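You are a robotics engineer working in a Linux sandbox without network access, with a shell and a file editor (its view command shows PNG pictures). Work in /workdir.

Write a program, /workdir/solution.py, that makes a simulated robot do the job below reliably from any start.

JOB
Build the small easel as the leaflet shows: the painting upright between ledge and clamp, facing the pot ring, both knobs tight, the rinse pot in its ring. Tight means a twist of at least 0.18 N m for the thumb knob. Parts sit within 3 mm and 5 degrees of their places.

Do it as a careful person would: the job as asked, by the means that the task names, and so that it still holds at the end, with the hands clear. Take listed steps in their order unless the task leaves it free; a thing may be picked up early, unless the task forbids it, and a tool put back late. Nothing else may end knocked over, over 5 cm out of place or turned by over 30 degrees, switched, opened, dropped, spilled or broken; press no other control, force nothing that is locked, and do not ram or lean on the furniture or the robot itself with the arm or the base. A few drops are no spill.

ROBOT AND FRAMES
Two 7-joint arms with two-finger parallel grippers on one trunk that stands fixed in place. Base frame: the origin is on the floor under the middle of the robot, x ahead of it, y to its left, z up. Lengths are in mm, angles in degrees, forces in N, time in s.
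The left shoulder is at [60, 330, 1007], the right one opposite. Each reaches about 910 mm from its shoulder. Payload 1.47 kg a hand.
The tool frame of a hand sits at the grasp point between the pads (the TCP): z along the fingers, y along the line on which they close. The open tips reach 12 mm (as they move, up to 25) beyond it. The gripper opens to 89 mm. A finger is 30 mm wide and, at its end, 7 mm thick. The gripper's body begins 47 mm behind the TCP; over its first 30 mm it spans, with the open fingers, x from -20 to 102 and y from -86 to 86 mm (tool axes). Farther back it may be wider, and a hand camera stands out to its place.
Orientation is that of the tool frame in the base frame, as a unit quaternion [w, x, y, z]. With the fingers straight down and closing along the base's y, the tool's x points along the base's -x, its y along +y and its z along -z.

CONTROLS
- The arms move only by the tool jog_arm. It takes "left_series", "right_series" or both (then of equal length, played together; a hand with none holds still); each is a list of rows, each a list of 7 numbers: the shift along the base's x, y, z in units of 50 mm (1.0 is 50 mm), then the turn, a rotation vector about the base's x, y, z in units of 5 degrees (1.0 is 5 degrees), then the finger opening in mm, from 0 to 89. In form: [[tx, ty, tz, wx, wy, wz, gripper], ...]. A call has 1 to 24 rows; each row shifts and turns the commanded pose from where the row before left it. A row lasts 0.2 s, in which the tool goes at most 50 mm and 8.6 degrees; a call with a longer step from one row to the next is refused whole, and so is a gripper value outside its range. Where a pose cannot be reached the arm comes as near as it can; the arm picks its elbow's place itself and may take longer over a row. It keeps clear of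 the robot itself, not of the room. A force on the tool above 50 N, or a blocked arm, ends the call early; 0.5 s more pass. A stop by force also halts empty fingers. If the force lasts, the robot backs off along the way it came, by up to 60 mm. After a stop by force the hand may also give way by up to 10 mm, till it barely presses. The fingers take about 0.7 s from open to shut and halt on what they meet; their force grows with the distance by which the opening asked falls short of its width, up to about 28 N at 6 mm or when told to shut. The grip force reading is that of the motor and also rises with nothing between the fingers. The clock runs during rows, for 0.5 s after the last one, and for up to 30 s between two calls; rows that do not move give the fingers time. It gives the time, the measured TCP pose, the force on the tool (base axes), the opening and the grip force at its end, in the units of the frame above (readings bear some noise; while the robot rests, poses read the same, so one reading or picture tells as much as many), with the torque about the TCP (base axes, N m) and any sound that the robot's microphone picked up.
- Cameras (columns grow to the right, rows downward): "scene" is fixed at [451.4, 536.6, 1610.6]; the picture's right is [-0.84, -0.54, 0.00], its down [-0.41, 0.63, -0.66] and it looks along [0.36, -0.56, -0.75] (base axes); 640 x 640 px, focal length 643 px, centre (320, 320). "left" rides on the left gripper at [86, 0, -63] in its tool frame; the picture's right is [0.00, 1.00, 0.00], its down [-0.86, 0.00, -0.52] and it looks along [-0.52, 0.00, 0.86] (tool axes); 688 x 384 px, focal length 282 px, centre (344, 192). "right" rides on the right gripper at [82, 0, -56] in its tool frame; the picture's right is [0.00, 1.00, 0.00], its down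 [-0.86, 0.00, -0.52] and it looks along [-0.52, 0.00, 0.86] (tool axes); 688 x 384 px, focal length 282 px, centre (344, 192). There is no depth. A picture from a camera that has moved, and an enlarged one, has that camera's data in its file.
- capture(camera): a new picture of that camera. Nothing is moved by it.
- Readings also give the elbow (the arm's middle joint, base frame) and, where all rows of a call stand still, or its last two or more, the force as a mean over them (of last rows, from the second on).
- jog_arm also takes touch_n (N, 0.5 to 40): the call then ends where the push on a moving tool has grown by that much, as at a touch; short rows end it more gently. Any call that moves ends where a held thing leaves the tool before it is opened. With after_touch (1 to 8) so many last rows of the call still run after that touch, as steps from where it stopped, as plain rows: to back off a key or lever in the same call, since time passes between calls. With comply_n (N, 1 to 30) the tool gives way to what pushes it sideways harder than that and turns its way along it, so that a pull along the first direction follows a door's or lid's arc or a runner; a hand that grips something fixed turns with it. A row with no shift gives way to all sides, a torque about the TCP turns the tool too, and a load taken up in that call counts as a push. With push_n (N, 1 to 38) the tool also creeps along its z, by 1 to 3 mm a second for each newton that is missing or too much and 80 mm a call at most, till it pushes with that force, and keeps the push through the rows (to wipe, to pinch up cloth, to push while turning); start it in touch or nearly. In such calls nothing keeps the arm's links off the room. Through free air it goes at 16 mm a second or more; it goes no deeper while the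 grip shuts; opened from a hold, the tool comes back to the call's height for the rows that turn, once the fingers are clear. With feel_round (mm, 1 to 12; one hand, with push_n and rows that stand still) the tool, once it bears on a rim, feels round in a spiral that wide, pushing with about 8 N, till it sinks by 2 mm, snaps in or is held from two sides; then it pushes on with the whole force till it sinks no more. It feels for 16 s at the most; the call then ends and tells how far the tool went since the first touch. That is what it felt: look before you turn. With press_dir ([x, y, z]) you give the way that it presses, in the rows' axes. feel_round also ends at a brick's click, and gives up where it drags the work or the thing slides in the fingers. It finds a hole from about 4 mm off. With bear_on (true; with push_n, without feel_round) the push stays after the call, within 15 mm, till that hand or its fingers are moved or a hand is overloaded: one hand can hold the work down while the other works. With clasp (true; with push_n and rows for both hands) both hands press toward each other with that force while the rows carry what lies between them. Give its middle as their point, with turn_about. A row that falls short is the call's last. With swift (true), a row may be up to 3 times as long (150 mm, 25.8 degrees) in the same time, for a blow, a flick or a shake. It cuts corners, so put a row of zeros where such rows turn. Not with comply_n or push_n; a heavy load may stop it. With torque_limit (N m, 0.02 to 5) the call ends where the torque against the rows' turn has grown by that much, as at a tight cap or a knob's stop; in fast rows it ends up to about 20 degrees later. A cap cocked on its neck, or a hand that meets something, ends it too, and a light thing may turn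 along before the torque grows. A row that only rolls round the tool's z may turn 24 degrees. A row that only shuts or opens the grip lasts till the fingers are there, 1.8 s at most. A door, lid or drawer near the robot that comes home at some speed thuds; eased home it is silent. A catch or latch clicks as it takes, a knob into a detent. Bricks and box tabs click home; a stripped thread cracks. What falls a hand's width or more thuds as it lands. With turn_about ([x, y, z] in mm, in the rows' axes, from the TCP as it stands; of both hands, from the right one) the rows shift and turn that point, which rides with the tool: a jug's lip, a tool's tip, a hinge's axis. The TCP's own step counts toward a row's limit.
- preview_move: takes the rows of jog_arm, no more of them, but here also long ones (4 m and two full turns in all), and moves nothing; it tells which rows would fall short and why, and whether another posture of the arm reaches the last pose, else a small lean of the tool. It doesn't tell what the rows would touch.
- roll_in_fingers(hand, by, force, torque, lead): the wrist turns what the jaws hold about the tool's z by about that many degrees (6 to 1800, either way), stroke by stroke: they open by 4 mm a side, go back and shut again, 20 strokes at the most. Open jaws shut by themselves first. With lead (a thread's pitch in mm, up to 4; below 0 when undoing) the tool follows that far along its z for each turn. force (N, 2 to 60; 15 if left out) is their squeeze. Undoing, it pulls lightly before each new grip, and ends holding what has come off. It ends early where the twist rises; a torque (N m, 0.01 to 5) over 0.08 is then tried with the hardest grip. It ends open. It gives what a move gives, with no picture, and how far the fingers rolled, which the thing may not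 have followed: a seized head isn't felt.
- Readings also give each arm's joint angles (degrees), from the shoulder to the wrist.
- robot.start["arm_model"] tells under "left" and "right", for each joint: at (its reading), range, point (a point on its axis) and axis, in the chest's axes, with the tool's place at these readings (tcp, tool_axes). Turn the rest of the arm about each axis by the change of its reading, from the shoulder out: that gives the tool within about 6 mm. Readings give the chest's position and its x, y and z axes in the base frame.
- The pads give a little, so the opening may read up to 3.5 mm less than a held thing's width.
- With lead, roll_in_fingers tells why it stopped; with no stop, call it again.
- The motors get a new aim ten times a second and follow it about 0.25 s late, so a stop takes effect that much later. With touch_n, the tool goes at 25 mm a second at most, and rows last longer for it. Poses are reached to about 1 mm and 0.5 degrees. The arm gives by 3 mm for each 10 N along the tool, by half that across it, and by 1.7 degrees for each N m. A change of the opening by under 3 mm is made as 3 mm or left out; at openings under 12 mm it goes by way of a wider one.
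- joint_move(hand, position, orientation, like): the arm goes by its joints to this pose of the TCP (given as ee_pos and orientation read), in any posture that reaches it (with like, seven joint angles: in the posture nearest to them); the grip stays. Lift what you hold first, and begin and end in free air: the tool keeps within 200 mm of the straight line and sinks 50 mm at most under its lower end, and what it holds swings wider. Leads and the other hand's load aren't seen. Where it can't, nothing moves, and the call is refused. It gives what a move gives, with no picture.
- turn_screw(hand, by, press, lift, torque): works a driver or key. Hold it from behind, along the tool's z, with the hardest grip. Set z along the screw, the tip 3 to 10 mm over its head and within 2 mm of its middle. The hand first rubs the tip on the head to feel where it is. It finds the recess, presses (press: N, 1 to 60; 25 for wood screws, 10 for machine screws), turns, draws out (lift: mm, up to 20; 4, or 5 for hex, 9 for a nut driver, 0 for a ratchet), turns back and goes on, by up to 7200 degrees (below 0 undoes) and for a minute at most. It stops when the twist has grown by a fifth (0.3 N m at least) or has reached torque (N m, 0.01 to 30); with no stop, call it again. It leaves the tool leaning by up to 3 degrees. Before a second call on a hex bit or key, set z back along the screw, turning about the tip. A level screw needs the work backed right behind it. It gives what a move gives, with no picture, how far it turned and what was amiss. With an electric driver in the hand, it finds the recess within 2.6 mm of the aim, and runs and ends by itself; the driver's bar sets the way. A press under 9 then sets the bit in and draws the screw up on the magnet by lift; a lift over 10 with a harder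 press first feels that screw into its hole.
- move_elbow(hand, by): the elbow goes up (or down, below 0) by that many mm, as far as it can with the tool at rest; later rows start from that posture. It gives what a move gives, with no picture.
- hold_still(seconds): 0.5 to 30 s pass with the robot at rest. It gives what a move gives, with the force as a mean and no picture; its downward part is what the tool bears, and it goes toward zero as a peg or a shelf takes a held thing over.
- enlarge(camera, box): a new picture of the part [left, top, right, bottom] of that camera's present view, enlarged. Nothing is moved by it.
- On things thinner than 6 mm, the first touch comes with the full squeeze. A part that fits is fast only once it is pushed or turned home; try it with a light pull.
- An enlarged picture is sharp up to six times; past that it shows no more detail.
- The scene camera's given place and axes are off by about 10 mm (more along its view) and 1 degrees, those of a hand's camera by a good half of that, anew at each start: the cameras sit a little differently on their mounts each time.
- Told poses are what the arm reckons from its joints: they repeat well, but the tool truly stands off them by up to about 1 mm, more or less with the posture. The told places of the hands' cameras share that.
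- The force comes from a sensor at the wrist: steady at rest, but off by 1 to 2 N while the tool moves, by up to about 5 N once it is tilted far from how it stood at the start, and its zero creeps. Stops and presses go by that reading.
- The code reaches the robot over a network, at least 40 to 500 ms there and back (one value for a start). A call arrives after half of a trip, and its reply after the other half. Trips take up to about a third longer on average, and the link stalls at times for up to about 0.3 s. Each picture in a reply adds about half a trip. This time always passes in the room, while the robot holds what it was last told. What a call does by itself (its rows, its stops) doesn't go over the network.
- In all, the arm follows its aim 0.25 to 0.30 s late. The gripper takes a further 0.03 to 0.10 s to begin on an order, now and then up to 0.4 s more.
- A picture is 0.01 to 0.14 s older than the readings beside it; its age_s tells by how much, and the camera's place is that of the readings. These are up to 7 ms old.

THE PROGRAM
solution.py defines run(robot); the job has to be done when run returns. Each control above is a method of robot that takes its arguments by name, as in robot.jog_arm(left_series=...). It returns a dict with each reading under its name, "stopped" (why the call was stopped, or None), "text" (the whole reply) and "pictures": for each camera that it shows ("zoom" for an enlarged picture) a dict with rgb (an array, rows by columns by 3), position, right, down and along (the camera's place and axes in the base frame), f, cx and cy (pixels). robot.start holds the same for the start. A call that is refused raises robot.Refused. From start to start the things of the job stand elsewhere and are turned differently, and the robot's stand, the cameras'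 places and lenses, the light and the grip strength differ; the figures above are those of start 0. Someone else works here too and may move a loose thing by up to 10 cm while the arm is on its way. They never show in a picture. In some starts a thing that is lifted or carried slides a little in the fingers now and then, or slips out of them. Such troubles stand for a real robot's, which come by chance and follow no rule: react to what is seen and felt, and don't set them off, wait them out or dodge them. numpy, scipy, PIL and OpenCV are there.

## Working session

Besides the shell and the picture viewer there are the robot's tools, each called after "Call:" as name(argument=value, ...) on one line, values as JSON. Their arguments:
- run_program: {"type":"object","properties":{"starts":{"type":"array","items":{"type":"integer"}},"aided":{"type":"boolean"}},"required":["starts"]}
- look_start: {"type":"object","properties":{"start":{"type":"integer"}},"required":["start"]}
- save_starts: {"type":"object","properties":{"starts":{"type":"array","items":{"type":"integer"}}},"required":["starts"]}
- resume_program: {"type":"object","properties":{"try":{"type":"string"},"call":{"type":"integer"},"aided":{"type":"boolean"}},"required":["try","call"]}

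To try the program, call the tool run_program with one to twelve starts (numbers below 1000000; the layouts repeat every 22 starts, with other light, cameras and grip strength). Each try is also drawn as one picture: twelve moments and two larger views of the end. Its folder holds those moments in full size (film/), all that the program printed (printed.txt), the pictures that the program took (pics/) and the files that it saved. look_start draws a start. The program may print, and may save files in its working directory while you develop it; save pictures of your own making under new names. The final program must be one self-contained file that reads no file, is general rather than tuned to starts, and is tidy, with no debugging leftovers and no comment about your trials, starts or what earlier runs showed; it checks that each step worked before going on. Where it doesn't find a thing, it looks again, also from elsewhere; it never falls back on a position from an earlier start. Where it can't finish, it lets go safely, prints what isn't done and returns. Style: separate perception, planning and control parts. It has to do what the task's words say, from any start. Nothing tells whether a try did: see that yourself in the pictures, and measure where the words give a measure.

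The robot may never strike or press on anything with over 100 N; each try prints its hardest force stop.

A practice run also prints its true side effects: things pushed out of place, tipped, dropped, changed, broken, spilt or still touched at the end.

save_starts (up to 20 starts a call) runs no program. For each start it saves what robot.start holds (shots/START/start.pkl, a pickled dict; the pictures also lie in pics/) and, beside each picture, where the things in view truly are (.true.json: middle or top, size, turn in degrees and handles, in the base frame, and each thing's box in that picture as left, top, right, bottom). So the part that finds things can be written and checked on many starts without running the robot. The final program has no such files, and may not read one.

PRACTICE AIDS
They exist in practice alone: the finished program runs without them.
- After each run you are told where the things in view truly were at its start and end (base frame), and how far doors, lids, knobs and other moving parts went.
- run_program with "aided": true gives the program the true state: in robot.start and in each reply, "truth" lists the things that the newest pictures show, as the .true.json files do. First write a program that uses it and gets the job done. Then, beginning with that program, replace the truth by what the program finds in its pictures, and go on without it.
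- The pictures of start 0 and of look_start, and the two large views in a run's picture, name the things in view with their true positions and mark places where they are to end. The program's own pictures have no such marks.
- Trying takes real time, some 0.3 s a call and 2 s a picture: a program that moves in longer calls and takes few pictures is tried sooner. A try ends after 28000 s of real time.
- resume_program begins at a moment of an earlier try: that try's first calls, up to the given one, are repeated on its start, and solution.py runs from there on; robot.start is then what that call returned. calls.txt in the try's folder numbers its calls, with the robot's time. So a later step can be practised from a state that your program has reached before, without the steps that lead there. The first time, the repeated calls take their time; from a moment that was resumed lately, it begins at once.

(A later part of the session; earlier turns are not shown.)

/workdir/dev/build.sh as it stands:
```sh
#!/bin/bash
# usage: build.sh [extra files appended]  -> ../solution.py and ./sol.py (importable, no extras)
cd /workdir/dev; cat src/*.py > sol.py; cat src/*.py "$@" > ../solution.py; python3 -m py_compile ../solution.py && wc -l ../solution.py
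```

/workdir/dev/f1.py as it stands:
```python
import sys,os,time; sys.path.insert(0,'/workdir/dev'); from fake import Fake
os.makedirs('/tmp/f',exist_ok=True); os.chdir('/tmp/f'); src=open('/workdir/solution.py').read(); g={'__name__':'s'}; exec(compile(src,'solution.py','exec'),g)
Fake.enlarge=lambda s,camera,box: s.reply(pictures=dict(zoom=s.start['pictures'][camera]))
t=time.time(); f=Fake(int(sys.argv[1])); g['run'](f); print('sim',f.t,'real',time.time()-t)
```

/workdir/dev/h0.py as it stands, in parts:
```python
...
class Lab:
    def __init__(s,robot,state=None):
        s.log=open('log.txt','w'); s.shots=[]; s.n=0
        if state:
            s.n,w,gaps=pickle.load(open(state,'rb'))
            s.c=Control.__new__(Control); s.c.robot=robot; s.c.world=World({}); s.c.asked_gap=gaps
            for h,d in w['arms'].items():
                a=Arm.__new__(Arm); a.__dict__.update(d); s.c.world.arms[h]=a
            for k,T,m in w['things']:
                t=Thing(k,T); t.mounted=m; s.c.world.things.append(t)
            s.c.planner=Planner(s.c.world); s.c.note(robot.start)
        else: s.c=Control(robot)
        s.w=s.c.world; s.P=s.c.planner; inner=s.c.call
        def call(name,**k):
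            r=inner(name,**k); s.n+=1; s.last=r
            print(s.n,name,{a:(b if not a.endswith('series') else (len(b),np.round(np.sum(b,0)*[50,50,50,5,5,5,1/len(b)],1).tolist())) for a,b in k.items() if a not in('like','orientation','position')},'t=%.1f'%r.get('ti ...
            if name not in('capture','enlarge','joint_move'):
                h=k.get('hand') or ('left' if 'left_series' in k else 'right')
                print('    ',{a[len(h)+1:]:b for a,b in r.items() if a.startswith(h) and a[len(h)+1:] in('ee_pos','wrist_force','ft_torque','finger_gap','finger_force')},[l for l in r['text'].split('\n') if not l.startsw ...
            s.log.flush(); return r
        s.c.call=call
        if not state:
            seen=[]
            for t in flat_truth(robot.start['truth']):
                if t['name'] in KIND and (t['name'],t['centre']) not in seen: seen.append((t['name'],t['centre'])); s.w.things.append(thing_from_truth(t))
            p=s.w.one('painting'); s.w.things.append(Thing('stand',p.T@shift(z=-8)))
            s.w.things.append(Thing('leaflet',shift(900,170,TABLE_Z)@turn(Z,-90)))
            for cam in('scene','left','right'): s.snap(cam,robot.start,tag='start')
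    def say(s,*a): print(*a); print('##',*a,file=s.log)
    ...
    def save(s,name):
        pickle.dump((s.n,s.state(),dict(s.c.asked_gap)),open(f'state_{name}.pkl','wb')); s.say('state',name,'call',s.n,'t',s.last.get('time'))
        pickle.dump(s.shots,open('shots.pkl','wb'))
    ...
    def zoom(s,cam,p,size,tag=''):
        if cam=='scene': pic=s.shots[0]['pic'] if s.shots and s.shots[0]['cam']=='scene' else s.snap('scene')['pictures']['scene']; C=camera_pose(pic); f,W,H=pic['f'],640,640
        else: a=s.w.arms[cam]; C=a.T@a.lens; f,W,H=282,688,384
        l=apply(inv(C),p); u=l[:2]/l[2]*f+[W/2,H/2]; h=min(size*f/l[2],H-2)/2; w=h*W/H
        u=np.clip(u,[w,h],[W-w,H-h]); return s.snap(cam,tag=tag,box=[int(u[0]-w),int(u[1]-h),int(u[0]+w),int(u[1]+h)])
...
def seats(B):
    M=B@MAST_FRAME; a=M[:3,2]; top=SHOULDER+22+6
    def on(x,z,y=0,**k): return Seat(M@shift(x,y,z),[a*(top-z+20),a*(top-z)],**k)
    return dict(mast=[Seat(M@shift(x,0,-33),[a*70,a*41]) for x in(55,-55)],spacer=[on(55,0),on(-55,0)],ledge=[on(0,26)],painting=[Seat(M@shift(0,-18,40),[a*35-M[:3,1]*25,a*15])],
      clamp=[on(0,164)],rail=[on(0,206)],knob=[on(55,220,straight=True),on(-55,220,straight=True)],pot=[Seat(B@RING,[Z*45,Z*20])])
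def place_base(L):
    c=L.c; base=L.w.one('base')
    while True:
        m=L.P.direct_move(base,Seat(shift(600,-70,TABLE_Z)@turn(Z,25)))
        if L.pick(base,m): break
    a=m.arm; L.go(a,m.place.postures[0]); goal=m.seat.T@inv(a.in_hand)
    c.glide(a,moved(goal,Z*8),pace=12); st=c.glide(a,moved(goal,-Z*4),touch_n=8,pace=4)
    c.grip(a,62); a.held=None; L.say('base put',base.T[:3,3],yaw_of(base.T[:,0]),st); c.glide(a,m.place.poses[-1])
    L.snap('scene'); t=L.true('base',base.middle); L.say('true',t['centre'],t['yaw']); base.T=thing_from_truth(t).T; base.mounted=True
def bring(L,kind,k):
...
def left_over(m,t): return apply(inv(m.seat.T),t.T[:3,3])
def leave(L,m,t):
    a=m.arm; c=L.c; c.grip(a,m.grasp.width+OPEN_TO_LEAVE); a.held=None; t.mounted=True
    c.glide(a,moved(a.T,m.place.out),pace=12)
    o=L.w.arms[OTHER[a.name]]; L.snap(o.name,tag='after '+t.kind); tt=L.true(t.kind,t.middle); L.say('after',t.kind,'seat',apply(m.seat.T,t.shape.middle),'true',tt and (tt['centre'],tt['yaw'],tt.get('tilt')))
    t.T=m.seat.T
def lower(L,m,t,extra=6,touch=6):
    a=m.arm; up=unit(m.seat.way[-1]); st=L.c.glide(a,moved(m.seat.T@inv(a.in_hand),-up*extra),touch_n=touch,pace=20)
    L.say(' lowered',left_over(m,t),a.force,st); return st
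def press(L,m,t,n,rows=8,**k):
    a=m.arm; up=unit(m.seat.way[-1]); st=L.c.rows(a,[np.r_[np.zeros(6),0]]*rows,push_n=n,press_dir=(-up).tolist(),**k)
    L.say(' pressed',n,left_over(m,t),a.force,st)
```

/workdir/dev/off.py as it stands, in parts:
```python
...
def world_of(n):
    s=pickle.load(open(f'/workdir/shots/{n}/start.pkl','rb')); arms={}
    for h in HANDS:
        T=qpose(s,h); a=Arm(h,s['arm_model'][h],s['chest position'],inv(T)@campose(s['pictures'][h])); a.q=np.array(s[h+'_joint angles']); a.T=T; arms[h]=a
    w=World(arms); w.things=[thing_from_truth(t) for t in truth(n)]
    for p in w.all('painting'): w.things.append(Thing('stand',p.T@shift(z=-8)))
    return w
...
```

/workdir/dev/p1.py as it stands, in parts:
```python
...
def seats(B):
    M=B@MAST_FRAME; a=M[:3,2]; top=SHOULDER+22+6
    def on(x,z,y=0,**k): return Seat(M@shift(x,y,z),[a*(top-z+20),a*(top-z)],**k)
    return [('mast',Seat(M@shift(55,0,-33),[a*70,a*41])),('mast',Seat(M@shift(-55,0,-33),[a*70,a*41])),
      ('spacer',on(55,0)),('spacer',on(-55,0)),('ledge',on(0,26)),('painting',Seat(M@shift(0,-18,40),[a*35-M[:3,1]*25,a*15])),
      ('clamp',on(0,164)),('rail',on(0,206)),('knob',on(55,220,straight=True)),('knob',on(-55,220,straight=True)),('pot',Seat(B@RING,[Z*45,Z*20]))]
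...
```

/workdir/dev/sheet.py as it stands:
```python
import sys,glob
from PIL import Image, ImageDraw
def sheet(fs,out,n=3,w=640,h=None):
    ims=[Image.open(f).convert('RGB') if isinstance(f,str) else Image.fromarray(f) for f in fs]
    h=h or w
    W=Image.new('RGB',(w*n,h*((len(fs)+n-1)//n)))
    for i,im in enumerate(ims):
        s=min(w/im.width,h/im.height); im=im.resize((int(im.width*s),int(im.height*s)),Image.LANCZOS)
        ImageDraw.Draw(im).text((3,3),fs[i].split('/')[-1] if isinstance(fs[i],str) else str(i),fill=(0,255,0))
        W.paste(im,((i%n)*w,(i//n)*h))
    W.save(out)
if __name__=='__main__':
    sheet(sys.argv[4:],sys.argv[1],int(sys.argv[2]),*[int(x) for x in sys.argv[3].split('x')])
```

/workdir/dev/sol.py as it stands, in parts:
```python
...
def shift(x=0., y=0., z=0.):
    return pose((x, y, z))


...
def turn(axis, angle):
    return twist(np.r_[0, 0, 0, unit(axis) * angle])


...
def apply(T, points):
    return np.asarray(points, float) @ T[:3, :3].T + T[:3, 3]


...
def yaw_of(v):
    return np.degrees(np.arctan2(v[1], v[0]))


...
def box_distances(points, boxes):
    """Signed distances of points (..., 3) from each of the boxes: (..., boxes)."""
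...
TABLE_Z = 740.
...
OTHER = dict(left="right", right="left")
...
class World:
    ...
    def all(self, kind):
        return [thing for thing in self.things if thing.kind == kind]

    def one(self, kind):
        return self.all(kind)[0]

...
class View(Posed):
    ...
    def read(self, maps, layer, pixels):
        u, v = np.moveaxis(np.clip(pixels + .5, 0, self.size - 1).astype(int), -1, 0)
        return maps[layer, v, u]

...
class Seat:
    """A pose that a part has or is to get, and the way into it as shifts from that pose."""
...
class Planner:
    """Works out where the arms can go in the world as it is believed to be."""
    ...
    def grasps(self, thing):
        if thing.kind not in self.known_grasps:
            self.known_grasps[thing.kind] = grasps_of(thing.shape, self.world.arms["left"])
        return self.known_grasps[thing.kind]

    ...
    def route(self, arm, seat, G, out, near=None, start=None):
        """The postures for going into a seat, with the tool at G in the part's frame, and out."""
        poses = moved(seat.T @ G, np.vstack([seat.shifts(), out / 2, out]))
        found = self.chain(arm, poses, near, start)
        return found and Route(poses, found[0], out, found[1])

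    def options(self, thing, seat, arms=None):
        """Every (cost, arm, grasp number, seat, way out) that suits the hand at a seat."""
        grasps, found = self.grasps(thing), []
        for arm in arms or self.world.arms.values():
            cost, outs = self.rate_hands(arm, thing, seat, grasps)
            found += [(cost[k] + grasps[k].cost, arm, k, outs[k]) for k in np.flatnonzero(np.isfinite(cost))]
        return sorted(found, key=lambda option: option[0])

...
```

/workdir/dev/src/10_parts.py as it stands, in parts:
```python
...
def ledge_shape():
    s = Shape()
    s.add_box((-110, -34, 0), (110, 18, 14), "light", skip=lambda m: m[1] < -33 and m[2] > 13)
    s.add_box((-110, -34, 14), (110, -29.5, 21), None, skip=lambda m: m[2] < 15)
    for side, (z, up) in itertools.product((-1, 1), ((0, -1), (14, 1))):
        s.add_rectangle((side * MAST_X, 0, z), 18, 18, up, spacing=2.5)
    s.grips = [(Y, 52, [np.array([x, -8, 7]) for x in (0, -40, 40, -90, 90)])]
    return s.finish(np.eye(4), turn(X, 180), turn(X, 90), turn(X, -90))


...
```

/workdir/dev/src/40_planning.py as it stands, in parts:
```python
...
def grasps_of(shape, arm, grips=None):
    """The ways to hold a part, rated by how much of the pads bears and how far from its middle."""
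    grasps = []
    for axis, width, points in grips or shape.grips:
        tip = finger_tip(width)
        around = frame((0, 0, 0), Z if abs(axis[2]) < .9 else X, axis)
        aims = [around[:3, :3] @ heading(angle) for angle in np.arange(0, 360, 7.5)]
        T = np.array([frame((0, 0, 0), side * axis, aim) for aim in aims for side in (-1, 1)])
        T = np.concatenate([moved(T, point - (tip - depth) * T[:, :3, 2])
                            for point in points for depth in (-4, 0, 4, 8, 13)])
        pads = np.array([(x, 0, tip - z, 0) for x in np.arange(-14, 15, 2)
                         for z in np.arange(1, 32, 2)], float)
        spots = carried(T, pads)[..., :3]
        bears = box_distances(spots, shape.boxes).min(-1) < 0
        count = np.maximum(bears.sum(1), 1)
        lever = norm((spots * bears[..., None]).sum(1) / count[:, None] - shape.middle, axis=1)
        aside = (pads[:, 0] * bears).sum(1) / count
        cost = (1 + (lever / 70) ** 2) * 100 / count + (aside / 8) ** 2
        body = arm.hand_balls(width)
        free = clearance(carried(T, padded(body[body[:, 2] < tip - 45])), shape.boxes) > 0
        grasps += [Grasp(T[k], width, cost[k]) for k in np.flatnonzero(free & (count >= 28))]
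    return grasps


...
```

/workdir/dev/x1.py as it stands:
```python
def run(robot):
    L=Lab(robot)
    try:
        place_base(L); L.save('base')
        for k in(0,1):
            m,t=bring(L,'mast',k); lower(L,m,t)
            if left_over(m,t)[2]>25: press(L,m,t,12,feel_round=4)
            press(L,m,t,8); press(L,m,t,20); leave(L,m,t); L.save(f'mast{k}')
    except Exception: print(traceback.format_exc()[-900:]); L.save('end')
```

View /workdir/runs/010_start6/film.png

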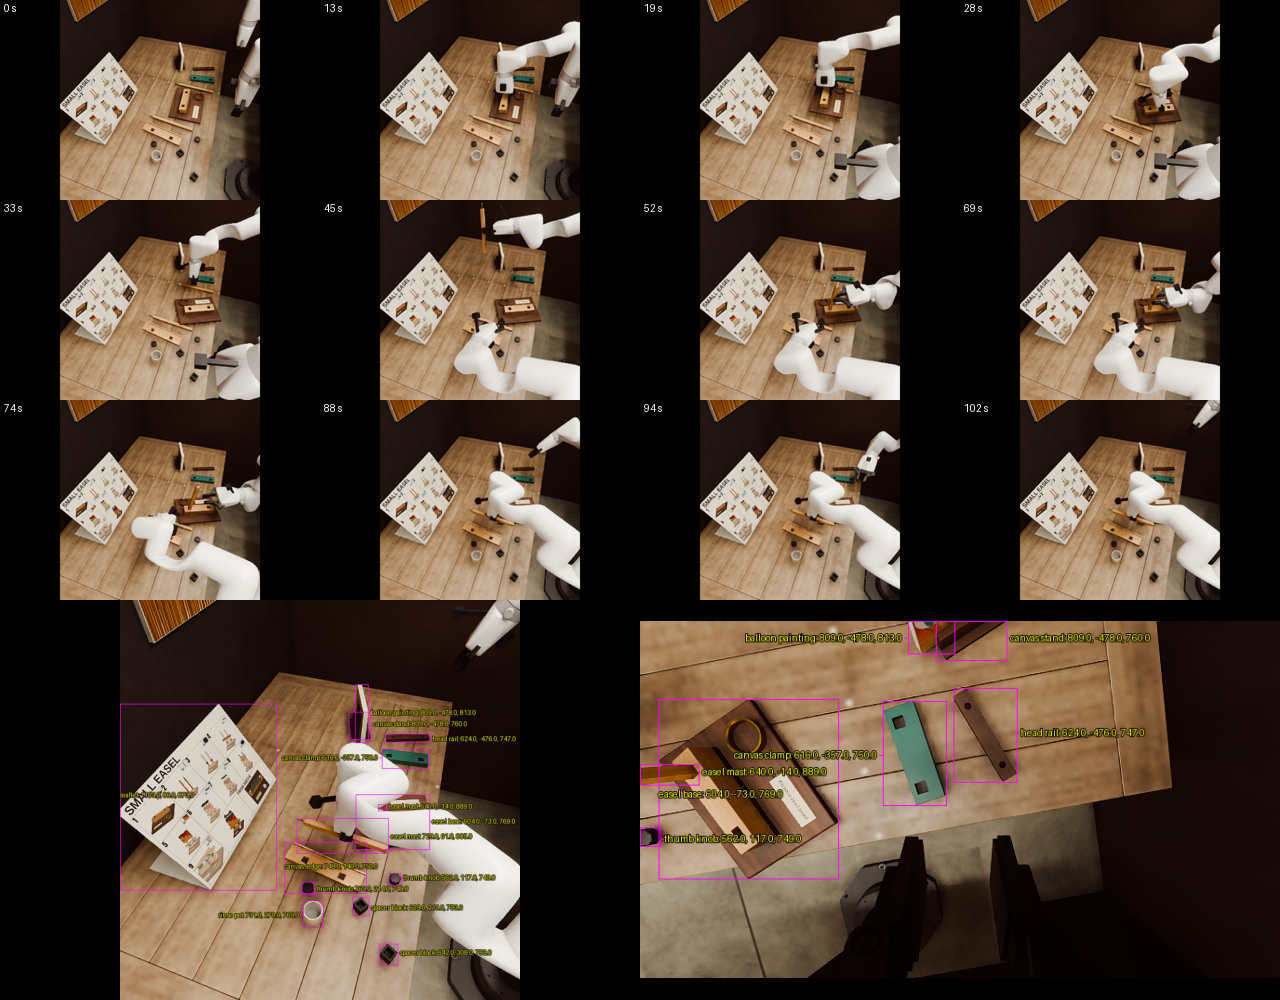

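```bash
cd /workdir/dev; cat >> src/45_ways.py <<'E'

    def working_places(self, base):
        """Free places for the base, best first, from which both arms reach all along the masts."""
        others = [thing for thing in self.world.things if thing is not base]
        boxes = [b for thing in others for b in thing.boxes()]
        handles = np.array([np.r_[thing.middle, 8 if thing.shape.radius > 60 else 20]
                            for thing in others if not thing.mounted])
        rim = apply(shift(z=8), [(x, y, 0) for x in np.linspace(-120, 120, 25) for y in (-92, 92)]
                    + [(x, y, 0) for x in (-120, -60, 0, 60, 120) for y in np.linspace(-92, 92, 19)])
        rated = []
        for x, y, yaw in itertools.product(range(585, 636, 10), range(-140, -39, 8), range(0, 31, 5)):
            T = shift(x, y, TABLE_Z) @ turn(Z, yaw)
            edge = apply(T, rim)
            room = box_distances(edge, boxes).min()
            elbow_room = (box_distances(handles[:, :3], base.boxes(T)).min(1) - handles[:, 3]).min()
            overhang = self.world.table_edge - edge[:, 0].min()
            cost = (((x - 600) / 15) ** 2 + ((y + 75) / 25) ** 2 + ((yaw - 23) / 8) ** 2
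                    + (max(0, 16 - room) / 4) ** 2 + (max(0, 36 - elbow_room) / 5) ** 2
                    + (max(0, overhang - 10) / 8) ** 2)
            if room > 6:
                rated.append((cost, T))
        return [T for _, T in sorted(rated, key=lambda place: place[0])]
E
python3 - <<'E'
import re
s=open('h0.py').read()
s=s.replace("Seat(shift(600,-70,TABLE_Z)@turn(Z,25))","Seat(L.P.working_places(base)[0])")
s=s.replace("""            r=inner(name,**k); s.n+=1; s.last=r
""","""            try: r=inner(name,**k)
            except Trouble as e:
                h=k.get('hand'); print('REFUSED',name,h and s.w.arms[h].q,np.array(k.get('like',0)),np.array(k.get('position',0)),e,file=s.log); raise
            s.n+=1; s.last=r
""")
s=s.replace("""for a,b in k.items() if a not in('like','orientation','position')}""","""for a,b in k.items() if a not in('like','orientation','position')},np.array(k['like']).round() if 'like' in k else ''""")
s=s.replace("""[l for l in r['text'].split('\\n') if not l.startswith(('left_','right_','time','chest'))][:4]""","""[l for l in r['text'].split('\\n') if not l.startswith(('left_','right_','time','chest','stopped')) and 'joints allow' not in l][:4]""")
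s=s.replace("shift(900,170,TABLE_Z)@turn(Z,-90)","shift(930,130,TABLE_Z)@turn(Z,-90)")
open('h0.py','w').write(s)
E
cat ../runs/010_start6/calls.txt | tail -22 | cut -c1-260; ./build.sh h0.py x1.py; export OMP_NUM_THREADS=1 OPENBLAS_NUM_THREADS=1; python3 - <<'E'
from off import *
for n in range(20):
    w=world_of(n); P=Planner(w); t=time.time(); T=P.working_places(w.one('base'))[0]; print(n,T[:2,3],round(yaw_of(T[:,0])),'%.2f'%(time.time()-t),end=' | ')
E
```

```text
23 47.3 s joint_move
24 48.9 s jog_arm
25 49.2 s capture
26 49.6 s enlarge
27 50.0 s enlarge
28 52.0 s jog_arm
29 62.4 s jog_arm
30 64.8 s jog_arm
31 67.2 s jog_arm
32 68.9 s jog_arm
33 70.7 s jog_arm
34 71.0 s capture
35 74.0 s joint_move
36 76.1 s joint_move
37 77.7 s jog_arm
38 78.0 s capture
39 81.2 s jog_arm
40 82.6 s jog_arm
41 84.6 s jog_arm
42 87.8 s joint_move
43 90.9 s joint_move
44 97.6 s joint_move
1516 ../solution.py
0 [615. -84.] 20 0.09 | 1 [ 615. -100.] 15 0.08 | 2 [605. -92.] 15 0.08 | 3 [615. -92.] 20 0.09 | 4 [ 605. -100.] 15 0.09 | 5 [605. -92.] 15 0.09 | 6 [615. -92.] 25 0.10 | 7 [615. -84.] 20 0.10 | 8 [605. -84.] 15 0.10 | 9 [605. -92.] 15 0.10 | 10 [615. -84.] 20 0.09 | 11 [615. -84.] 20 0.09 | 12 [605. -84.] 15 0.09 | 13 [605. -92.] 15 0.09 | 14 [ 615. -100.] 25 0.09 | 15 [605. -84.] 15 0.10 | 16 [615. -84.] 20 0.10 | 17 [ 605. -100.] 15 0.09 | 18 [615. -76.] 20 0.09 | 19 [ 605. -100.] 15 0.09 | 
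```

```bash
cd /workdir/dev; cat > x1.py <<'E'
def run(robot):
    L=Lab(robot)
    try:
        place_base(L); L.save('base')
        for k in(0,1):
            m,t=bring(L,'mast',k); lower(L,m,t)
            if left_over(m,t)[2]>25: press(L,m,t,10,feel_round=4)
            press(L,m,t,8); leave(L,m,t); L.save(f'mast{k}')
        for kind,k in(('spacer',0),('spacer',1),('ledge',0)):
            m,t=bring(L,kind,k); lower(L,m,t)
            if left_over(m,t)[2]**2>150**2: press(L,m,t,8,feel_round=4); lower(L,m,t)
            leave(L,m,t); L.save(f'{kind}{k}')
    except Exception: print(traceback.format_exc()[-600:]); L.save('end')
E
./build.sh h0.py x1.py; export OMP_NUM_THREADS=1 OPENBLAS_NUM_THREADS=1; python3 f1.py 6 | tail -22
```

```text
1520 ../solution.py
pick spacer right gap 0.0 tool z [ 0.3  0.8 -0.5] None
hover spacer believed [ 730.7 -152.5 1037.2] true ([629.0, 219.0, 753.0], -124.0, 0)
 lowered [-0. -0. -6.] [0 0 0] None
after spacer seat [ 690.1 -154.6  806.8] true ([629.0, 219.0, 753.0], -124.0, 0)
state spacer0 call 69 t 105.12231790668419
pick spacer left gap 0.0 tool z [ 0.7 -0.5 -0.5] None
hover spacer believed [ 724.9  -42.6 1037.2] true ([629.0, 219.0, 753.0], -124.0, 0)
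 lowered [ 0.  0. -6.] [0 0 0] None
after spacer seat [684.3 -44.8 806.8] true ([629.0, 219.0, 753.0], -124.0, 0)
state spacer1 call 87 t 135.7085400330287
no move ledge
Traceback (most recent call last):
  File "solution.py", line 1517, in run
    m,t=bring(L,kind,k); lower(L,m,t)
                         ~~~~~^^^^^^^
  File "solution.py", line 1503, in lower
    a=m.arm; up=unit(m.seat.way[-1]); st=L.c.glide(a,moved(m.seat.T@inv(a.in_hand),-up*extra),touch_n=touch,pace=20)
      ^^^^^
AttributeError: 'NoneType' object has no attribute 'arm'

state end call 87 t 135.7085400330287
sim 135.7085400330287 real 4.349131345748901
```

```bash
cd /workdir/dev; export OMP_NUM_THREADS=1 OPENBLAS_NUM_THREADS=1; cat > p2.py <<'E'
from off import *
exec(open('p1.py').read().split('x,y,yaw=')[0])
w=world_of(6); P=Planner(w); B=shift(615,-92,TABLE_Z)@turn(Z,25); w.one('base').T=B
S=seats(B)
for (kind,seat),t in zip(S[:4],w.all('mast')+w.all('spacer')): t.T=seat.T; t.mounted=True
t=w.one('ledge'); seat=S[4][1]; G=P.grasps(t); print(len(G))
for name,st in(('seat',seat),('pick',Seat(t.T))):
  for a in w.arms.values():
    o=P.options(t,st,[a]); print(name,a.name,len(o))
    shown=set()
    for c,_,k,out in o:
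        g=G[k].T; key=(round(g[0,3]/30),round(g[0,2],2),g[1,1]>0)
        if key in shown or (name=='pick' and abs(g[2,2])>.75): continue
        shown.add(key); r=P.route(a,st,g,out); print('  ',round(c,1),g[:3,3],g[:3,2].round(2).tolist(),'cam up' if g[2,0]>0 else 'cam down',r and (round(r.cost,1),r.postures[-3].round()))
        if len(shown)>9: break
E
python3 p2.py
```

```text
1262
seat left 70
   2.0 [-52.9  -8.   19.9] [0.71, 0.0, -0.71] cam down (np.float64(0.2), array([ 58.,  36.,  -9.,  98., -60.,  42., -54.]))
   2.4 [-93.6  -8.   15.6] [0.38, 0.0, -0.92] cam down (np.float64(0.2), array([ 45.,  32.,   3., 101., -35.,  36., -79.]))
   2.7 [-97.2  -8.   19.4] [0.5, 0.0, -0.87] cam down (np.float64(0.1), array([ 49.,  32.,   2., 101., -47.,  39., -67.]))
   2.8 [-98.7  -8.   18.4] [0.61, 0.0, -0.79] cam down (np.float64(0.1), array([ 53.,  33.,  -0., 101., -56.,  43., -58.]))
   3.0 [-103.8   -8.    10.7] [0.97, 0.0, -0.26] cam down (np.float64(1.3), array([ 69.,  49.,  -5.,  91., -79.,  74., -31.]))
   3.0 [-103.8   -8.    10.7] [0.97, 0.0, -0.26] cam up (np.float64(1.3), array([ 69.,  49.,  -5.,  91., -79.,  74., 149.]))
   3.0 [-104.3   -8.     7. ] [1.0, 0.0, 0.0] cam up None
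   3.0 [-104.2   -8.     5.1] [0.99, 0.0, 0.13] cam up None
   3.1 [-104.2   -8.     8.9] [0.99, 0.0, -0.13] cam down None
   3.5 [-60.9  -8.   23. ] [0.79, 0.0, -0.61] cam down (np.float64(0.2), array([ 62.,  37., -11.,  98., -67.,  48., -47.]))
seat right 69
   2.0 [-52.9  -8.   19.9] [0.71, 0.0, -0.71] cam down (np.float64(0.4), array([  12.,   17.,   11.,  125., -135.,   10.,  -56.]))
   2.4 [-93.6  -8.   15.6] [0.38, 0.0, -0.92] cam down (np.float64(0.9), array([ 18.,  27.,  22., 108., 135., -34.,  45.]))
   2.8 [-97.2  -8.   19.4] [0.5, 0.0, -0.87] cam down (np.float64(0.3), array([  61.,   11.,  -41.,  140.,  -51.,    1., -133.]))
   3.5 [-98.7  -8.   18.4] [0.61, 0.0, -0.79] cam down (np.float64(0.3), array([  36.,   11.,  -16.,  132., -116.,    3.,  -72.]))
   3.8 [-60.9  -8.   23. ] [0.79, 0.0, -0.61] cam down (np.float64(0.5), array([   1.,   15.,   24.,  131., -152.,   20.,  -40.]))
   5.4 [-102.9   -8.    19.9] [0.71, 0.0, -0.71] cam down (np.float64(0.4), array([  -5.,   10.,   28.,  135., -139.,   13.,  -52.]))
   5.9 [-105.9   -8.    16.2] [0.87, 0.0, -0.5] cam up (np.float64(2.0), array([  29.,    8.,   -2.,  144., -167.,   33.,  162.]))
   5.9 [-105.9   -8.    16.2] [0.87, 0.0, -0.5] cam down (np.float64(1.6), array([  29.,    8.,   -2.,  144., -167.,   33.,  -18.]))
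   6.0 [-104.5   -8.    18.1] [0.79, 0.0, -0.61] cam up (np.float64(0.7), array([   9.,    8.,   16.,  139., -158.,   22.,  150.]))
   6.0 [-104.5   -8.    18.1] [0.79, 0.0, -0.61] cam down (np.float64(0.7), array([   9.,    8.,   16.,  139., -158.,   22.,  -30.]))
pick left 70
pick right 12
```

```bash
cd /workdir/dev; export OMP_NUM_THREADS=1 OPENBLAS_NUM_THREADS=1; sed -i 's/for depth in (-4, 0, 4, 8, 13)\])/for depth in (-11, -8, -4, 0, 4, 8, 13)])/' src/40_planning.py; sed -i 's/for x in (0, -40, 40, -90, 90)\])\]/for x in (0, -40, 40, -80, 80, -92, 92)])]/' src/10_parts.py; ./build.sh h0.py x1.py; python3 p2.py | grep -v "cam down"; python3 f1.py 6 | tail -5
```

```text
1520 ../solution.py
2020
seat left 152
   2.8 [-102.3   -8.     7. ] [1.0, 0.0, 0.0] cam up None
   2.8 [-102.1   -8.     9.9] [0.99, 0.0, -0.13] cam up None
   3.1 [-104.4   -8.    14.2] [0.87, 0.0, -0.5] cam up (np.float64(0.4), array([ 65.,  40.,  -5.,  97., -72.,  60., 142.]))
seat right 152
   5.2 [-104.4   -8.    14.2] [0.87, 0.0, -0.5] cam up (np.float64(2.0), array([  27.,    8.,    0.,  144., -167.,   33.,  162.]))
   5.8 [-104.9   -8.    19.9] [0.71, 0.0, -0.71] cam up (np.float64(0.4), array([  42.,   10.,  -18.,  133., -150.,    9.,  144.]))
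pick left 109
   4.5 [-21.4  -8.   28.4] [0.71, 0.0, -0.71] cam up (np.float64(0.1), array([ 26.,  48.,  -8., 107.,  16., -19.,  -2.]))
   4.6 [-26.4  -8.   27.3] [0.79, 0.0, -0.61] cam up (np.float64(0.2), array([ 23.,  51.,  -2., 109.,  18., -33.,  -6.]))
   4.6 [13.6 -8.  27.3] [0.79, 0.0, -0.61] cam up (np.float64(0.2), array([ 23.,  55.,  -4.,  99.,  19., -27.,  -6.]))
   4.7 [18.6 -8.  28.4] [0.71, 0.0, -0.71] cam up (np.float64(0.1), array([ 26.,  53., -11.,  97.,   7., -13.,   8.]))
   6.2 [-61.4  -8.   28.4] [0.71, 0.0, -0.71] cam up (np.float64(0.1), array([ 25.,  43.,  -4., 116.,  19., -25.,  -6.]))
   6.3 [-66.4  -8.   27.3] [0.79, 0.0, -0.61] cam up (np.float64(0.2), array([ 22.,  47.,  -0., 118.,  18., -38.,  -5.]))
   6.3 [53.6 -8.  27.3] [0.79, 0.0, -0.61] cam up (np.float64(0.2), array([ 23.,  61.,  -5.,  87.,  22., -20.,  -9.]))
   6.7 [58.6 -8.  28.4] [0.71, 0.0, -0.71] cam up (np.float64(0.1), array([ 23.,  59., -12.,  84., -11.,  -7.,  24.]))
   9.6 [-101.4   -8.    28.4] [0.71, 0.0, -0.71] cam up (np.float64(0.1), array([ 25.,  40.,  -3., 125.,  19., -30.,  -5.]))
   9.9 [-106.4   -8.    27.3] [0.79, 0.0, -0.61] cam up (np.float64(0.1), array([ 24.,  44.,  -1., 127.,  17., -43.,  -3.]))
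pick right 26
   5.9 [-26.4  -8.   27.3] [0.79, 0.0, -0.61] cam up (np.float64(0.3), array([ 49.,  75., -16.,  48., -50.,  36.,  93.]))
   6.4 [-66.4  -8.   27.3] [0.79, 0.0, -0.61] cam up (np.float64(0.3), array([ 54.,  67., -17.,  61., -55.,  35., 102.]))
   6.5 [-61.4  -8.   28.4] [0.71, 0.0, -0.71] cam up (np.float64(0.2), array([ 50.,  68., -12.,  58., -45.,  36.,  89.]))
   7.0 [-21.4  -8.   28.4] [0.71, 0.0, -0.71] cam up (np.float64(0.2), array([ 45.,  77.,  -9.,  40., -41.,  41.,  80.]))
   9.6 [-101.4   -8.    28.4] [0.71, 0.0, -0.71] cam up (np.float64(0.2), array([ 52.,  61., -10.,  68., -52.,  36.,  97.]))
   9.9 [-106.4   -8.    27.3] [0.79, 0.0, -0.61] cam up (np.float64(0.2), array([ 55.,  61., -12.,  70., -64.,  37., 110.]))
hover ledge believed [ 719.5  -98.  1036.2] true ([749.0, 140.0, 750.0], -8.0, 0)
 lowered [-0. -0. -6.] [0 0 0] None
after ledge seat [683.4 -99.9 831.3] true ([749.0, 140.0, 750.0], -8.0, 0)
state ledge0 call 105 t 165.30902050368607
sim 165.30902050368607 real 5.3937318325042725
```

Call:
run_program(starts=[6], aided=true)

```text
start 6: the program ran to its end; ended at 223 s after 108 calls; force stops 0; side effects: none; picture: runs/011_start6/film.png
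truly, at the start (base frame, mm): easel base middle [662.0, -101.0, 769.0], turned -87.0 degrees; easel mast middle [728.0, 61.0, 748.0], turned -94.0 degrees; spacer block middle [629.0, 219.0, 753.0], turned -124.0 degrees; easel mast middle [656.0, -252.0, 748.0], turned -90.0 degrees; spacer block middle [542.0, 308.0, 753.0], turned -114.0 degrees; canvas ledge middle [749.0, 140.0, 750.0], turned -8.0 degrees; balloon painting middle [809.0, -478.0, 813.0], turned -69.0 degrees; canvas clamp middle [616.0, -357.0, 750.0], turned 8.0 degrees; head rail middle [624.0, -476.0, 747.0], turned 21.0 degrees; rinse pot middle [731.0, 279.0, 765.0], turned -74.0 degrees; thumb knob middle [562.0, 117.0, 749.0], turned -118.0 degrees; thumb knob middle [769.0, 214.0, 749.0], turned -87.0 degrees; canvas stand middle [809.0, -478.0, 760.0], turned -69.0 degrees
truly, at the end (base frame, mm): easel base middle [614.0, -93.0, 769.0], turned 25.0 degrees; easel mast middle [547.0, -78.0, 889.0], turned -155.0 degrees; spacer block middle [653.0, -46.0, 807.0], turned -65.0 degrees; easel mast middle [646.0, -32.0, 889.0], turned -65.0 degrees; spacer block middle [553.0, -93.0, 807.0], turned 115.0 degrees; canvas ledge middle [604.0, -72.0, 832.0], turned 25.0 degrees; balloon painting middle [809.0, -478.0, 813.0], turned -69.0 degrees; canvas clamp middle [616.0, -357.0, 750.0], turned 8.0 degrees; head rail middle [624.0, -476.0, 747.0], turned 21.0 degrees; rinse pot middle [731.0, 279.0, 765.0], turned -74.0 degrees; thumb knob middle [562.0, 117.0, 749.0], turned -118.0 degrees; thumb knob middle [769.0, 214.0, 749.0], turned -87.0 degrees; canvas stand middle [809.0, -478.0, 760.0], turned -69.0 degrees
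  930.1] true ([644.0, -29.0, 931.0], -65.0, 10)
 lowered [ 0.1  0.4 -1. ] [-0.8  0.3  0.3] stopped in row 3 (right hand): the force on the tool changed by as much as was asked; the commanded pose now lies on the row's line, as far along as the tool got
 pressed 8 [ 0.9  0.3 -1.2] [-2.9  0.8  8.3] None
after mast seat [647.  -33.6 890. ] true ([646.0, -32.0, 889.0], -65.0, 11)
state mast0 call 31 t None
pick mast left gap 16.0 tool z [ 0. -0. -1.] None
hover mast believed [544.3 -73.  930.6] true ([544.0, -75.0, 930.0], -155.0, 10)
 lowered [1.  0.2 0.9] [0.9 0.8 0.6] stopped in row 3 (left hand): the force on the tool changed by as much as was asked; the commanded pose now lies on the row's line, as far along as the tool got
 pressed 8 [1.  0.3 0.8] [-1.4  3.1  6.1] None
after mast seat [547.3 -80.1 890. ] true ([547.0, -78.0, 889.0], -155.0, 11)
state mast1 call 52 t None
pick spacer left gap 28.1 tool z [-0.3 -0.5 -0.8] None
hover spacer believed [ 636.   -10.  1036.6] true ([635.0, -10.0, 1036.0], -65.0, 10)
 lowered [-0.5  0.5  1. ] [0.4 0.1 1.5] stopped in row 12 (left hand): the force on the tool changed by as much as was asked; the commanded pose now lies on the row's line, as far along as the tool got
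after spacer seat [653.2 -46.9 806.8] true ([652.0, -46.0, 807.0], -65.0, 10)
state spacer0 call 70 t None
pick spacer left gap 28.1 tool z [-0.6  0.2 -0.8] None
hover spacer believed [ 535.8  -56.5 1037. ] true ([536.0, -57.0, 1037.0], 114.0, 10)
 lowered [-0.3 -0.5  0.6] [ 0.  -0.1  1.6] stopped in row 12 (left hand): the force on the tool changed by as much as was asked; the commanded pose now lies on the row's line, as far along as the tool got
after spacer seat [553.5 -93.4 806.8] true ([554.0, -93.0, 807.0], 115.0, 10)
state spacer1 call 88 t None
pick ledge left gap 52.1 tool z [ 0.4 -0.1 -0.9] None
hover ledge believed [ 590.   -41.1 1035.6] true ([590.0, -41.0, 1036.0], 25.0, 10)
 lowered [  0.5  -0.5 178.6] [-0.2 -0.1  1.4] stopped in row 3 (left hand): the force on the tool changed by as much as was asked; the commanded pose now lies on the row's line, as far along as the tool got
 pressed 8 [  0.5  -3.6 178.9] [-0.8  1.2  7.8] None
 lowered [ -0.   -1.6 177. ] [-0.1 -0.3 -0.4] stopped in row 1 (left hand): the force on the tool changed by as much as was asked; the commanded pose now lies on the row's line, as far along as the tool got
after ledge seat [604.9 -73.6 831.3] true ([604.0, -72.0, 832.0], 25.0, 10)
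state ledge0 call 108 t None
```

```bash
cd /workdir/runs/011_start6; grep -n "REFUSED\|go:" log.txt; tail -32 log.txt | cut -c1-250 | grep -v "^##"; ls pics | grep png | tail -12; cd pics; python3 ../../../dev/sheet.py /tmp/a.png 2 688x384 $(ls *.png | tail -5 | head -4)
```

```text
93 jog_arm {'left_series': (5, [-0.2, -0.5, -54.6, 0.1, -0.1, 0.1, 74.0]), 'touch_n': 8}  t=185.1 None
     {'ee_pos': [661.8, 151.6, 768.5], 'wrist_force': [0.1, -0.3, 1.0], 'ft_torque': [0.06, 0.06, 0.02], 'finger_gap': 73.7, 'finger_force': 0.0} []
94 jog_arm {'left_series': (1, [0.0, 0.0, 0.0, 0.0, 0.0, 0.0, 0.0])}  t=187.2 None
     {'ee_pos': [661.6, 151.7, 768.5], 'wrist_force': [0.4, -0.2, 1.0], 'ft_torque': [0.05, 0.17, 0.02], 'finger_gap': 52.1, 'finger_force': 22.2} []
95 jog_arm {'left_series': (6, [-0.3, 0.6, 54.1, 0.0, 0.0, 0.1, 0.0])}  t=189.1 None
     {'ee_pos': [661.0, 152.5, 822.5], 'wrist_force': [0.1, -0.1, -0.6], 'ft_torque': [0.04, 0.13, 0.01], 'finger_gap': 52.1, 'finger_force': 22.0} []
96 joint_move {'hand': 'right'} [-26.  45.  20.  72.  65. 103. -70.] t=190.7 None
97 joint_move {'hand': 'left'} [ 29.   7.  -8.  77. -21.  54. -83.] t=193.4 None
98 joint_move {'hand': 'left'} [ 51.  11.  -3.  92. -21.  62. -97.] t=194.9 None
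99 jog_arm {'left_series': (3, [2.5, -3.2, -19.1, -0.1, -0.2, -0.1, 0.0])}  t=196.4 None
     {'ee_pos': [508.9, -75.8, 1053.6], 'wrist_force': [0.1, -0.3, 0.0], 'ft_torque': [0.01, 0.15, 0.02], 'finger_gap': 52.1, 'finger_force': 22.2} []
100 capture {'camera': 'left'}  t=-1.0 None
101 enlarge {'camera': 'scene', 'box': [347, 148, 575, 376]}  t=-1.0 None
102 enlarge {'camera': 'right', 'box': [108, 30, 580, 293]}  t=-1.0 None
103 jog_arm {'left_series': (11, [15.5, -33.6, -210.3, 0.3, -0.0, 0.1, 0.0]), 'touch_n': 6}  t=200.2 stopped in row 3 (left hand): the force on the tool changed by as much as was asked; the commanded pose now lies on the row's line, as far along as t
     {'ee_pos': [511.2, -80.3, 1024.7], 'wrist_force': [-0.2, -0.1, 1.4], 'ft_torque': [0.08, 0.1, 0.03], 'finger_gap': 52.1, 'finger_force': 22.5} []
104 jog_arm {'left_series': (8, [0.0, 0.0, 0.0, 0.0, 0.0, 0.0, 0.0]), 'push_n': 8, 'press_dir': [0.07338689100003823, -0.15737869562426263, -0.984807753012208], 'feel_round': 4}  t=217.6 None
     {'ee_pos': [511.7, -82.0, 1024.8], 'wrist_force': [-0.8, 1.2, 7.8], 'ft_torque': [0.24, 0.02, 0.06], 'finger_gap': 52.1, 'finger_force': 22.1} ['the left tool went since the first touch: [0.0, -1.1, 0.0]']
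105 jog_arm {'left_series': (10, [12.7, -27.4, -181.5, 0.2, 1.0, 0.9, 0.0]), 'touch_n': 6}  t=219.0 stopped in row 1 (left hand): the force on the tool changed by as much as was asked; the commanded pose now lies on the row's line, as far along as th
     {'ee_pos': [511.5, -82.2, 1023.4], 'wrist_force': [-0.1, -0.3, -0.4], 'ft_torque': [0.01, 0.11, 0.03], 'finger_gap': 52.4, 'finger_force': 21.8} []
106 jog_arm {'left_series': (1, [0.0, 0.0, 0.0, 0.0, 0.0, 0.0, 66.0])}  t=220.2 None
     {'ee_pos': [510.4, -81.5, 1023.5], 'wrist_force': [0.0, -0.4, 0.7], 'ft_torque': [0.07, 0.04, 0.02], 'finger_gap': 65.7, 'finger_force': 0.1} []
107 jog_arm {'left_series': (6, [-54.8, -20.0, 28.6, 0.0, 0.0, 0.0, 66.0])}  t=222.3 None
     {'ee_pos': [456.0, -101.3, 1052.5], 'wrist_force': [0.0, -0.1, 0.8], 'ft_torque': [0.03, 0.03, 0.0], 'finger_gap': 65.7, 'finger_force': 0.1} []
108 capture {'camera': 'right'}  t=-1.0 None
083_zoom.png
088_right.png
093_left.png
103_left.png
104_zoom.png
105_zoom.png
110_right.png
115_left.png
124_left.png
125_zoom.png
126_zoom.png
133_right.png
```

View /tmp/a.png

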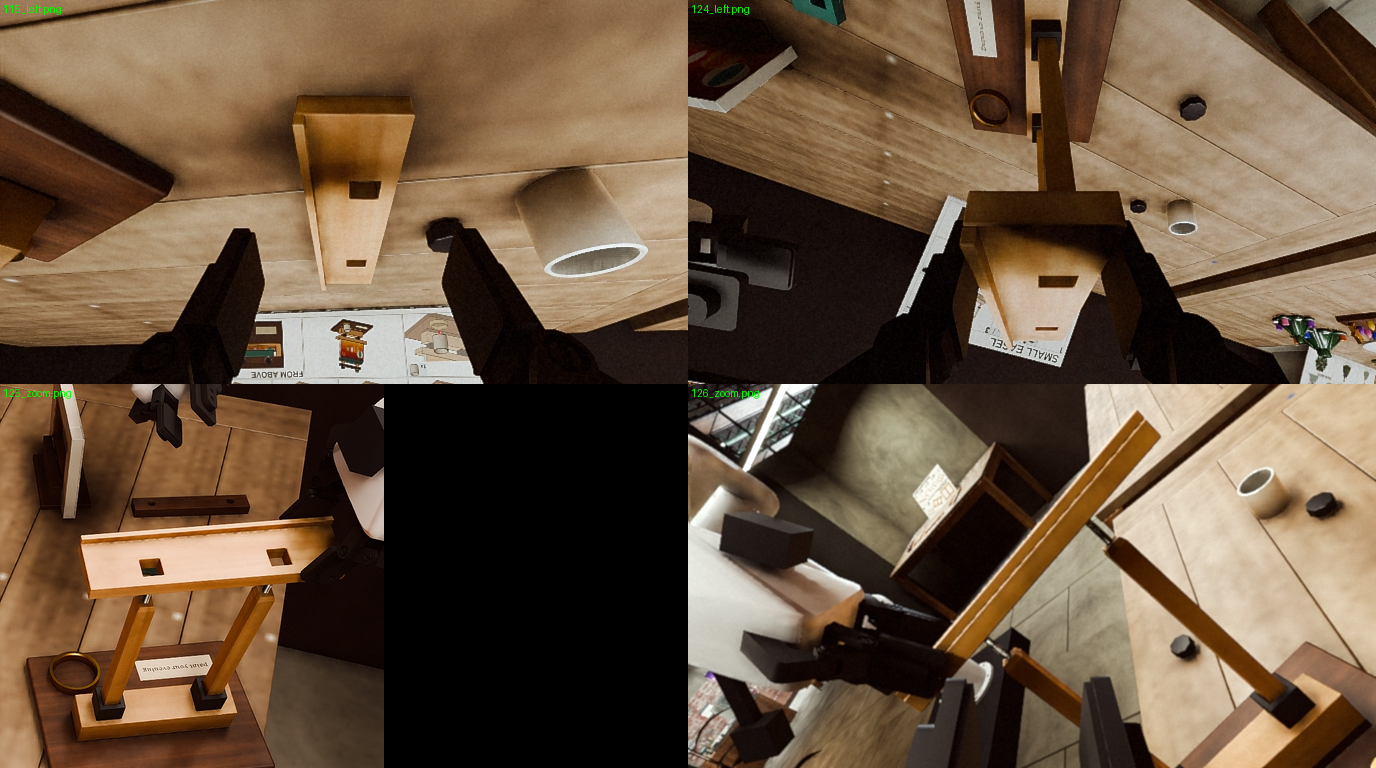

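```bash
cd /workdir/dev; export OMP_NUM_THREADS=1 OPENBLAS_NUM_THREADS=1; sed -i 's/^    M=B@MAST_FRAME; a=M/    M=B@MAST_FRAME@shift(z=-17)@turn(X,-.9)@shift(z=16.3); a=M/' h0.py
cp ../runs/011_start6/state_ledge0.pkl /workdir/dev/st.pkl
cat > x1.py <<'E'
def roll(L,a,**k):
    r=L.c.call('roll_in_fingers',hand=a.name,**k); L.say(' roll',k,a.T[:3,3],a.gap,[l[:230] for l in r['text'].split('\n') if not l.startswith(('left_','right_','time','chest')) and 'joints allow' not in l]); return r
def run(robot):
    L=Lab(robot,'/workdir/dev/st.pkl')
    try:
        for kind,k in(('painting',0),('clamp',0),('rail',0)):
            m,t=bring(L,kind,k); lower(L,m,t)
            if abs(left_over(m,t)[2])>4: press(L,m,t,8,feel_round=4); lower(L,m,t)
            leave(L,m,t); L.save(f'{kind}{k}')
        m,t=bring(L,'knob',1); lower(L,m,t,touch=4); L.save('knob_on'); a=m.arm; o=L.w.arms[OTHER[a.name]]
        L.zoom(o.name,t.middle,90)
        for i in range(3):
            r=roll(L,a,by=1080,lead=1,torque=.25); L.zoom(o.name,t.middle,90)
            if r['stopped']: break
        leave(L,m,t); L.save('knob1')
    except Exception: print(traceback.format_exc()[-600:]); L.save('end')
E
./build.sh h0.py x1.py
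```

```text
1523 ../solution.py
```

Call:
resume_program(try="011_start6", call=108, aided=true)

```text
start 6: the program ran to its end; ended at 518 s after 82 calls; force stops 0; side effects: none; picture: runs/012_start6/film.png
truly, at the start (base frame, mm): easel base middle [662.0, -101.0, 769.0], turned -87.0 degrees; easel mast middle [728.0, 61.0, 748.0], turned -94.0 degrees; spacer block middle [629.0, 219.0, 753.0], turned -124.0 degrees; easel mast middle [656.0, -252.0, 748.0], turned -90.0 degrees; spacer block middle [542.0, 308.0, 753.0], turned -114.0 degrees; canvas ledge middle [749.0, 140.0, 750.0], turned -8.0 degrees; balloon painting middle [809.0, -478.0, 813.0], turned -69.0 degrees; canvas clamp middle [616.0, -357.0, 750.0], turned 8.0 degrees; head rail middle [624.0, -476.0, 747.0], turned 21.0 degrees; rinse pot middle [731.0, 279.0, 765.0], turned -74.0 degrees; thumb knob middle [562.0, 117.0, 749.0], turned -118.0 degrees; thumb knob middle [769.0, 214.0, 749.0], turned -87.0 degrees; canvas stand middle [809.0, -478.0, 760.0], turned -69.0 degrees
truly, at the end (base frame, mm): easel base middle [613.0, -95.0, 769.0], turned 25.0 degrees; easel mast middle [546.0, -81.0, 889.0], turned -154.0 degrees; spacer block middle [652.0, -48.0, 807.0], turned -64.0 degrees; easel mast middle [645.0, -33.0, 889.0], turned -65.0 degrees; spacer block middle [552.0, -95.0, 807.0], turned 115.0 degrees; canvas ledge middle [603.0, -74.0, 832.0], turned 26.0 degrees; balloon painting middle [604.0, -71.0, 901.0], turned 26.0 degrees; canvas clamp middle [593.0, -50.0, 966.0], turned 26.0 degrees; head rail middle [585.0, -37.0, 1002.0], turned 26.0 degrees; rinse pot middle [731.0, 279.0, 765.0], turned -74.0 degrees; thumb knob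 middle [535.0, -58.0, 1017.0], turned 138.0 degrees; thumb knob middle [769.0, 214.0, 749.0], turned -87.0 degrees
pick painting right gap 10.6 tool z [ 0.2 -0.7 -0.7] None
hover painting believed [604.  -67.2 914.8] true ([603.0, -67.0, 915.0], 25.0, 80)
 lowered [ 0.9 -0.8  0.4] [ 0.  -1.4  1.1] stopped in row 2 (right hand): the force on the tool changed by as much as was asked; the commanded pose now lies on the row's line, as far along as the tool got
after painting seat [603.3 -70.1 899.8] true ([603.0, -70.0, 901.0], 26.0, 79)
state painting0 call 127 t None
pick clamp right gap 51.3 tool z [ 0.  0. -1.] None
hover clamp believed [ 587.9  -37.1 1034.8] true ([588.0, -37.0, 1035.0], 25.0, 11)
 lowered [-0.4  0.5 -0.3] [-0.2 -0.7  2. ] stopped in row 4 (right hand): the force on the tool changed by as much as was asked; the commanded pose now lies on the row's line, as far along as the tool got
after clamp seat [593.4 -48.8 965.5] true ([594.0, -50.0, 966.0], 25.0, 19)
state clamp0 call 145 t None
pick rail right gap 25.8 tool z [ 0.  0. -1.] None
hover rail believed [ 584.6  -31.1 1030.5] true ([585.0, -31.0, 1031.0], 25.0, 11)
 lowered [ 0.1 -0.1 -0.6] [ 0.  -0.3  0.1] stopped in row 2 (right hand): the force on the tool changed by as much as was asked; the commanded pose now lies on the row's line, as far along as the tool got
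after rail seat [ 587.2  -35.5 1002.4] true ([588.0, -36.0, 1002.0], 26.0, 11)
state rail0 call 164 t None
pick knob left gap 29.6 tool z [-0. -0. -1.] None
hover knob believed [ 535.   -52.9 1031. ] true ([536.0, -53.0, 1032.0], -155.0, 11)
 lowered [-0.5 -0.9  7.9] [-0.1 -0.2  0.7] stopped in row 1 (left hand): the force on the tool changed by as much as was asked; the commanded pose now lies on the row's line, as far along as the tool got
state knob_on call 180 t 346.4
 roll {'by': 1080, 'lead': 1, 'torque': 0.25} [ 533.8  -52.  1042.6] 44.8 ['fingers rolled: 940.0', 'strokes: 6']
 roll {'by': 1080, 'lead': 1, 'torque': 0.25} [ 533.7  -53.8 1040.8] 44.8 ['fingers rolled: 920.0', 'strokes: 6']
 roll {'by': 1080, 'lead': 1, 'torque': 0.25} [ 534.1  -53.5 1040.4] 44.8 ['fingers rolled: 362.0', 'strokes: 5', 'stopped: the twist at the wrist rose to the torque asked for']
after knob seat [ 536.1  -56.  1018.1] true ([535.0, -58.0, 1017.0], 138.0, 11)
state knob1 call 190 t None
```

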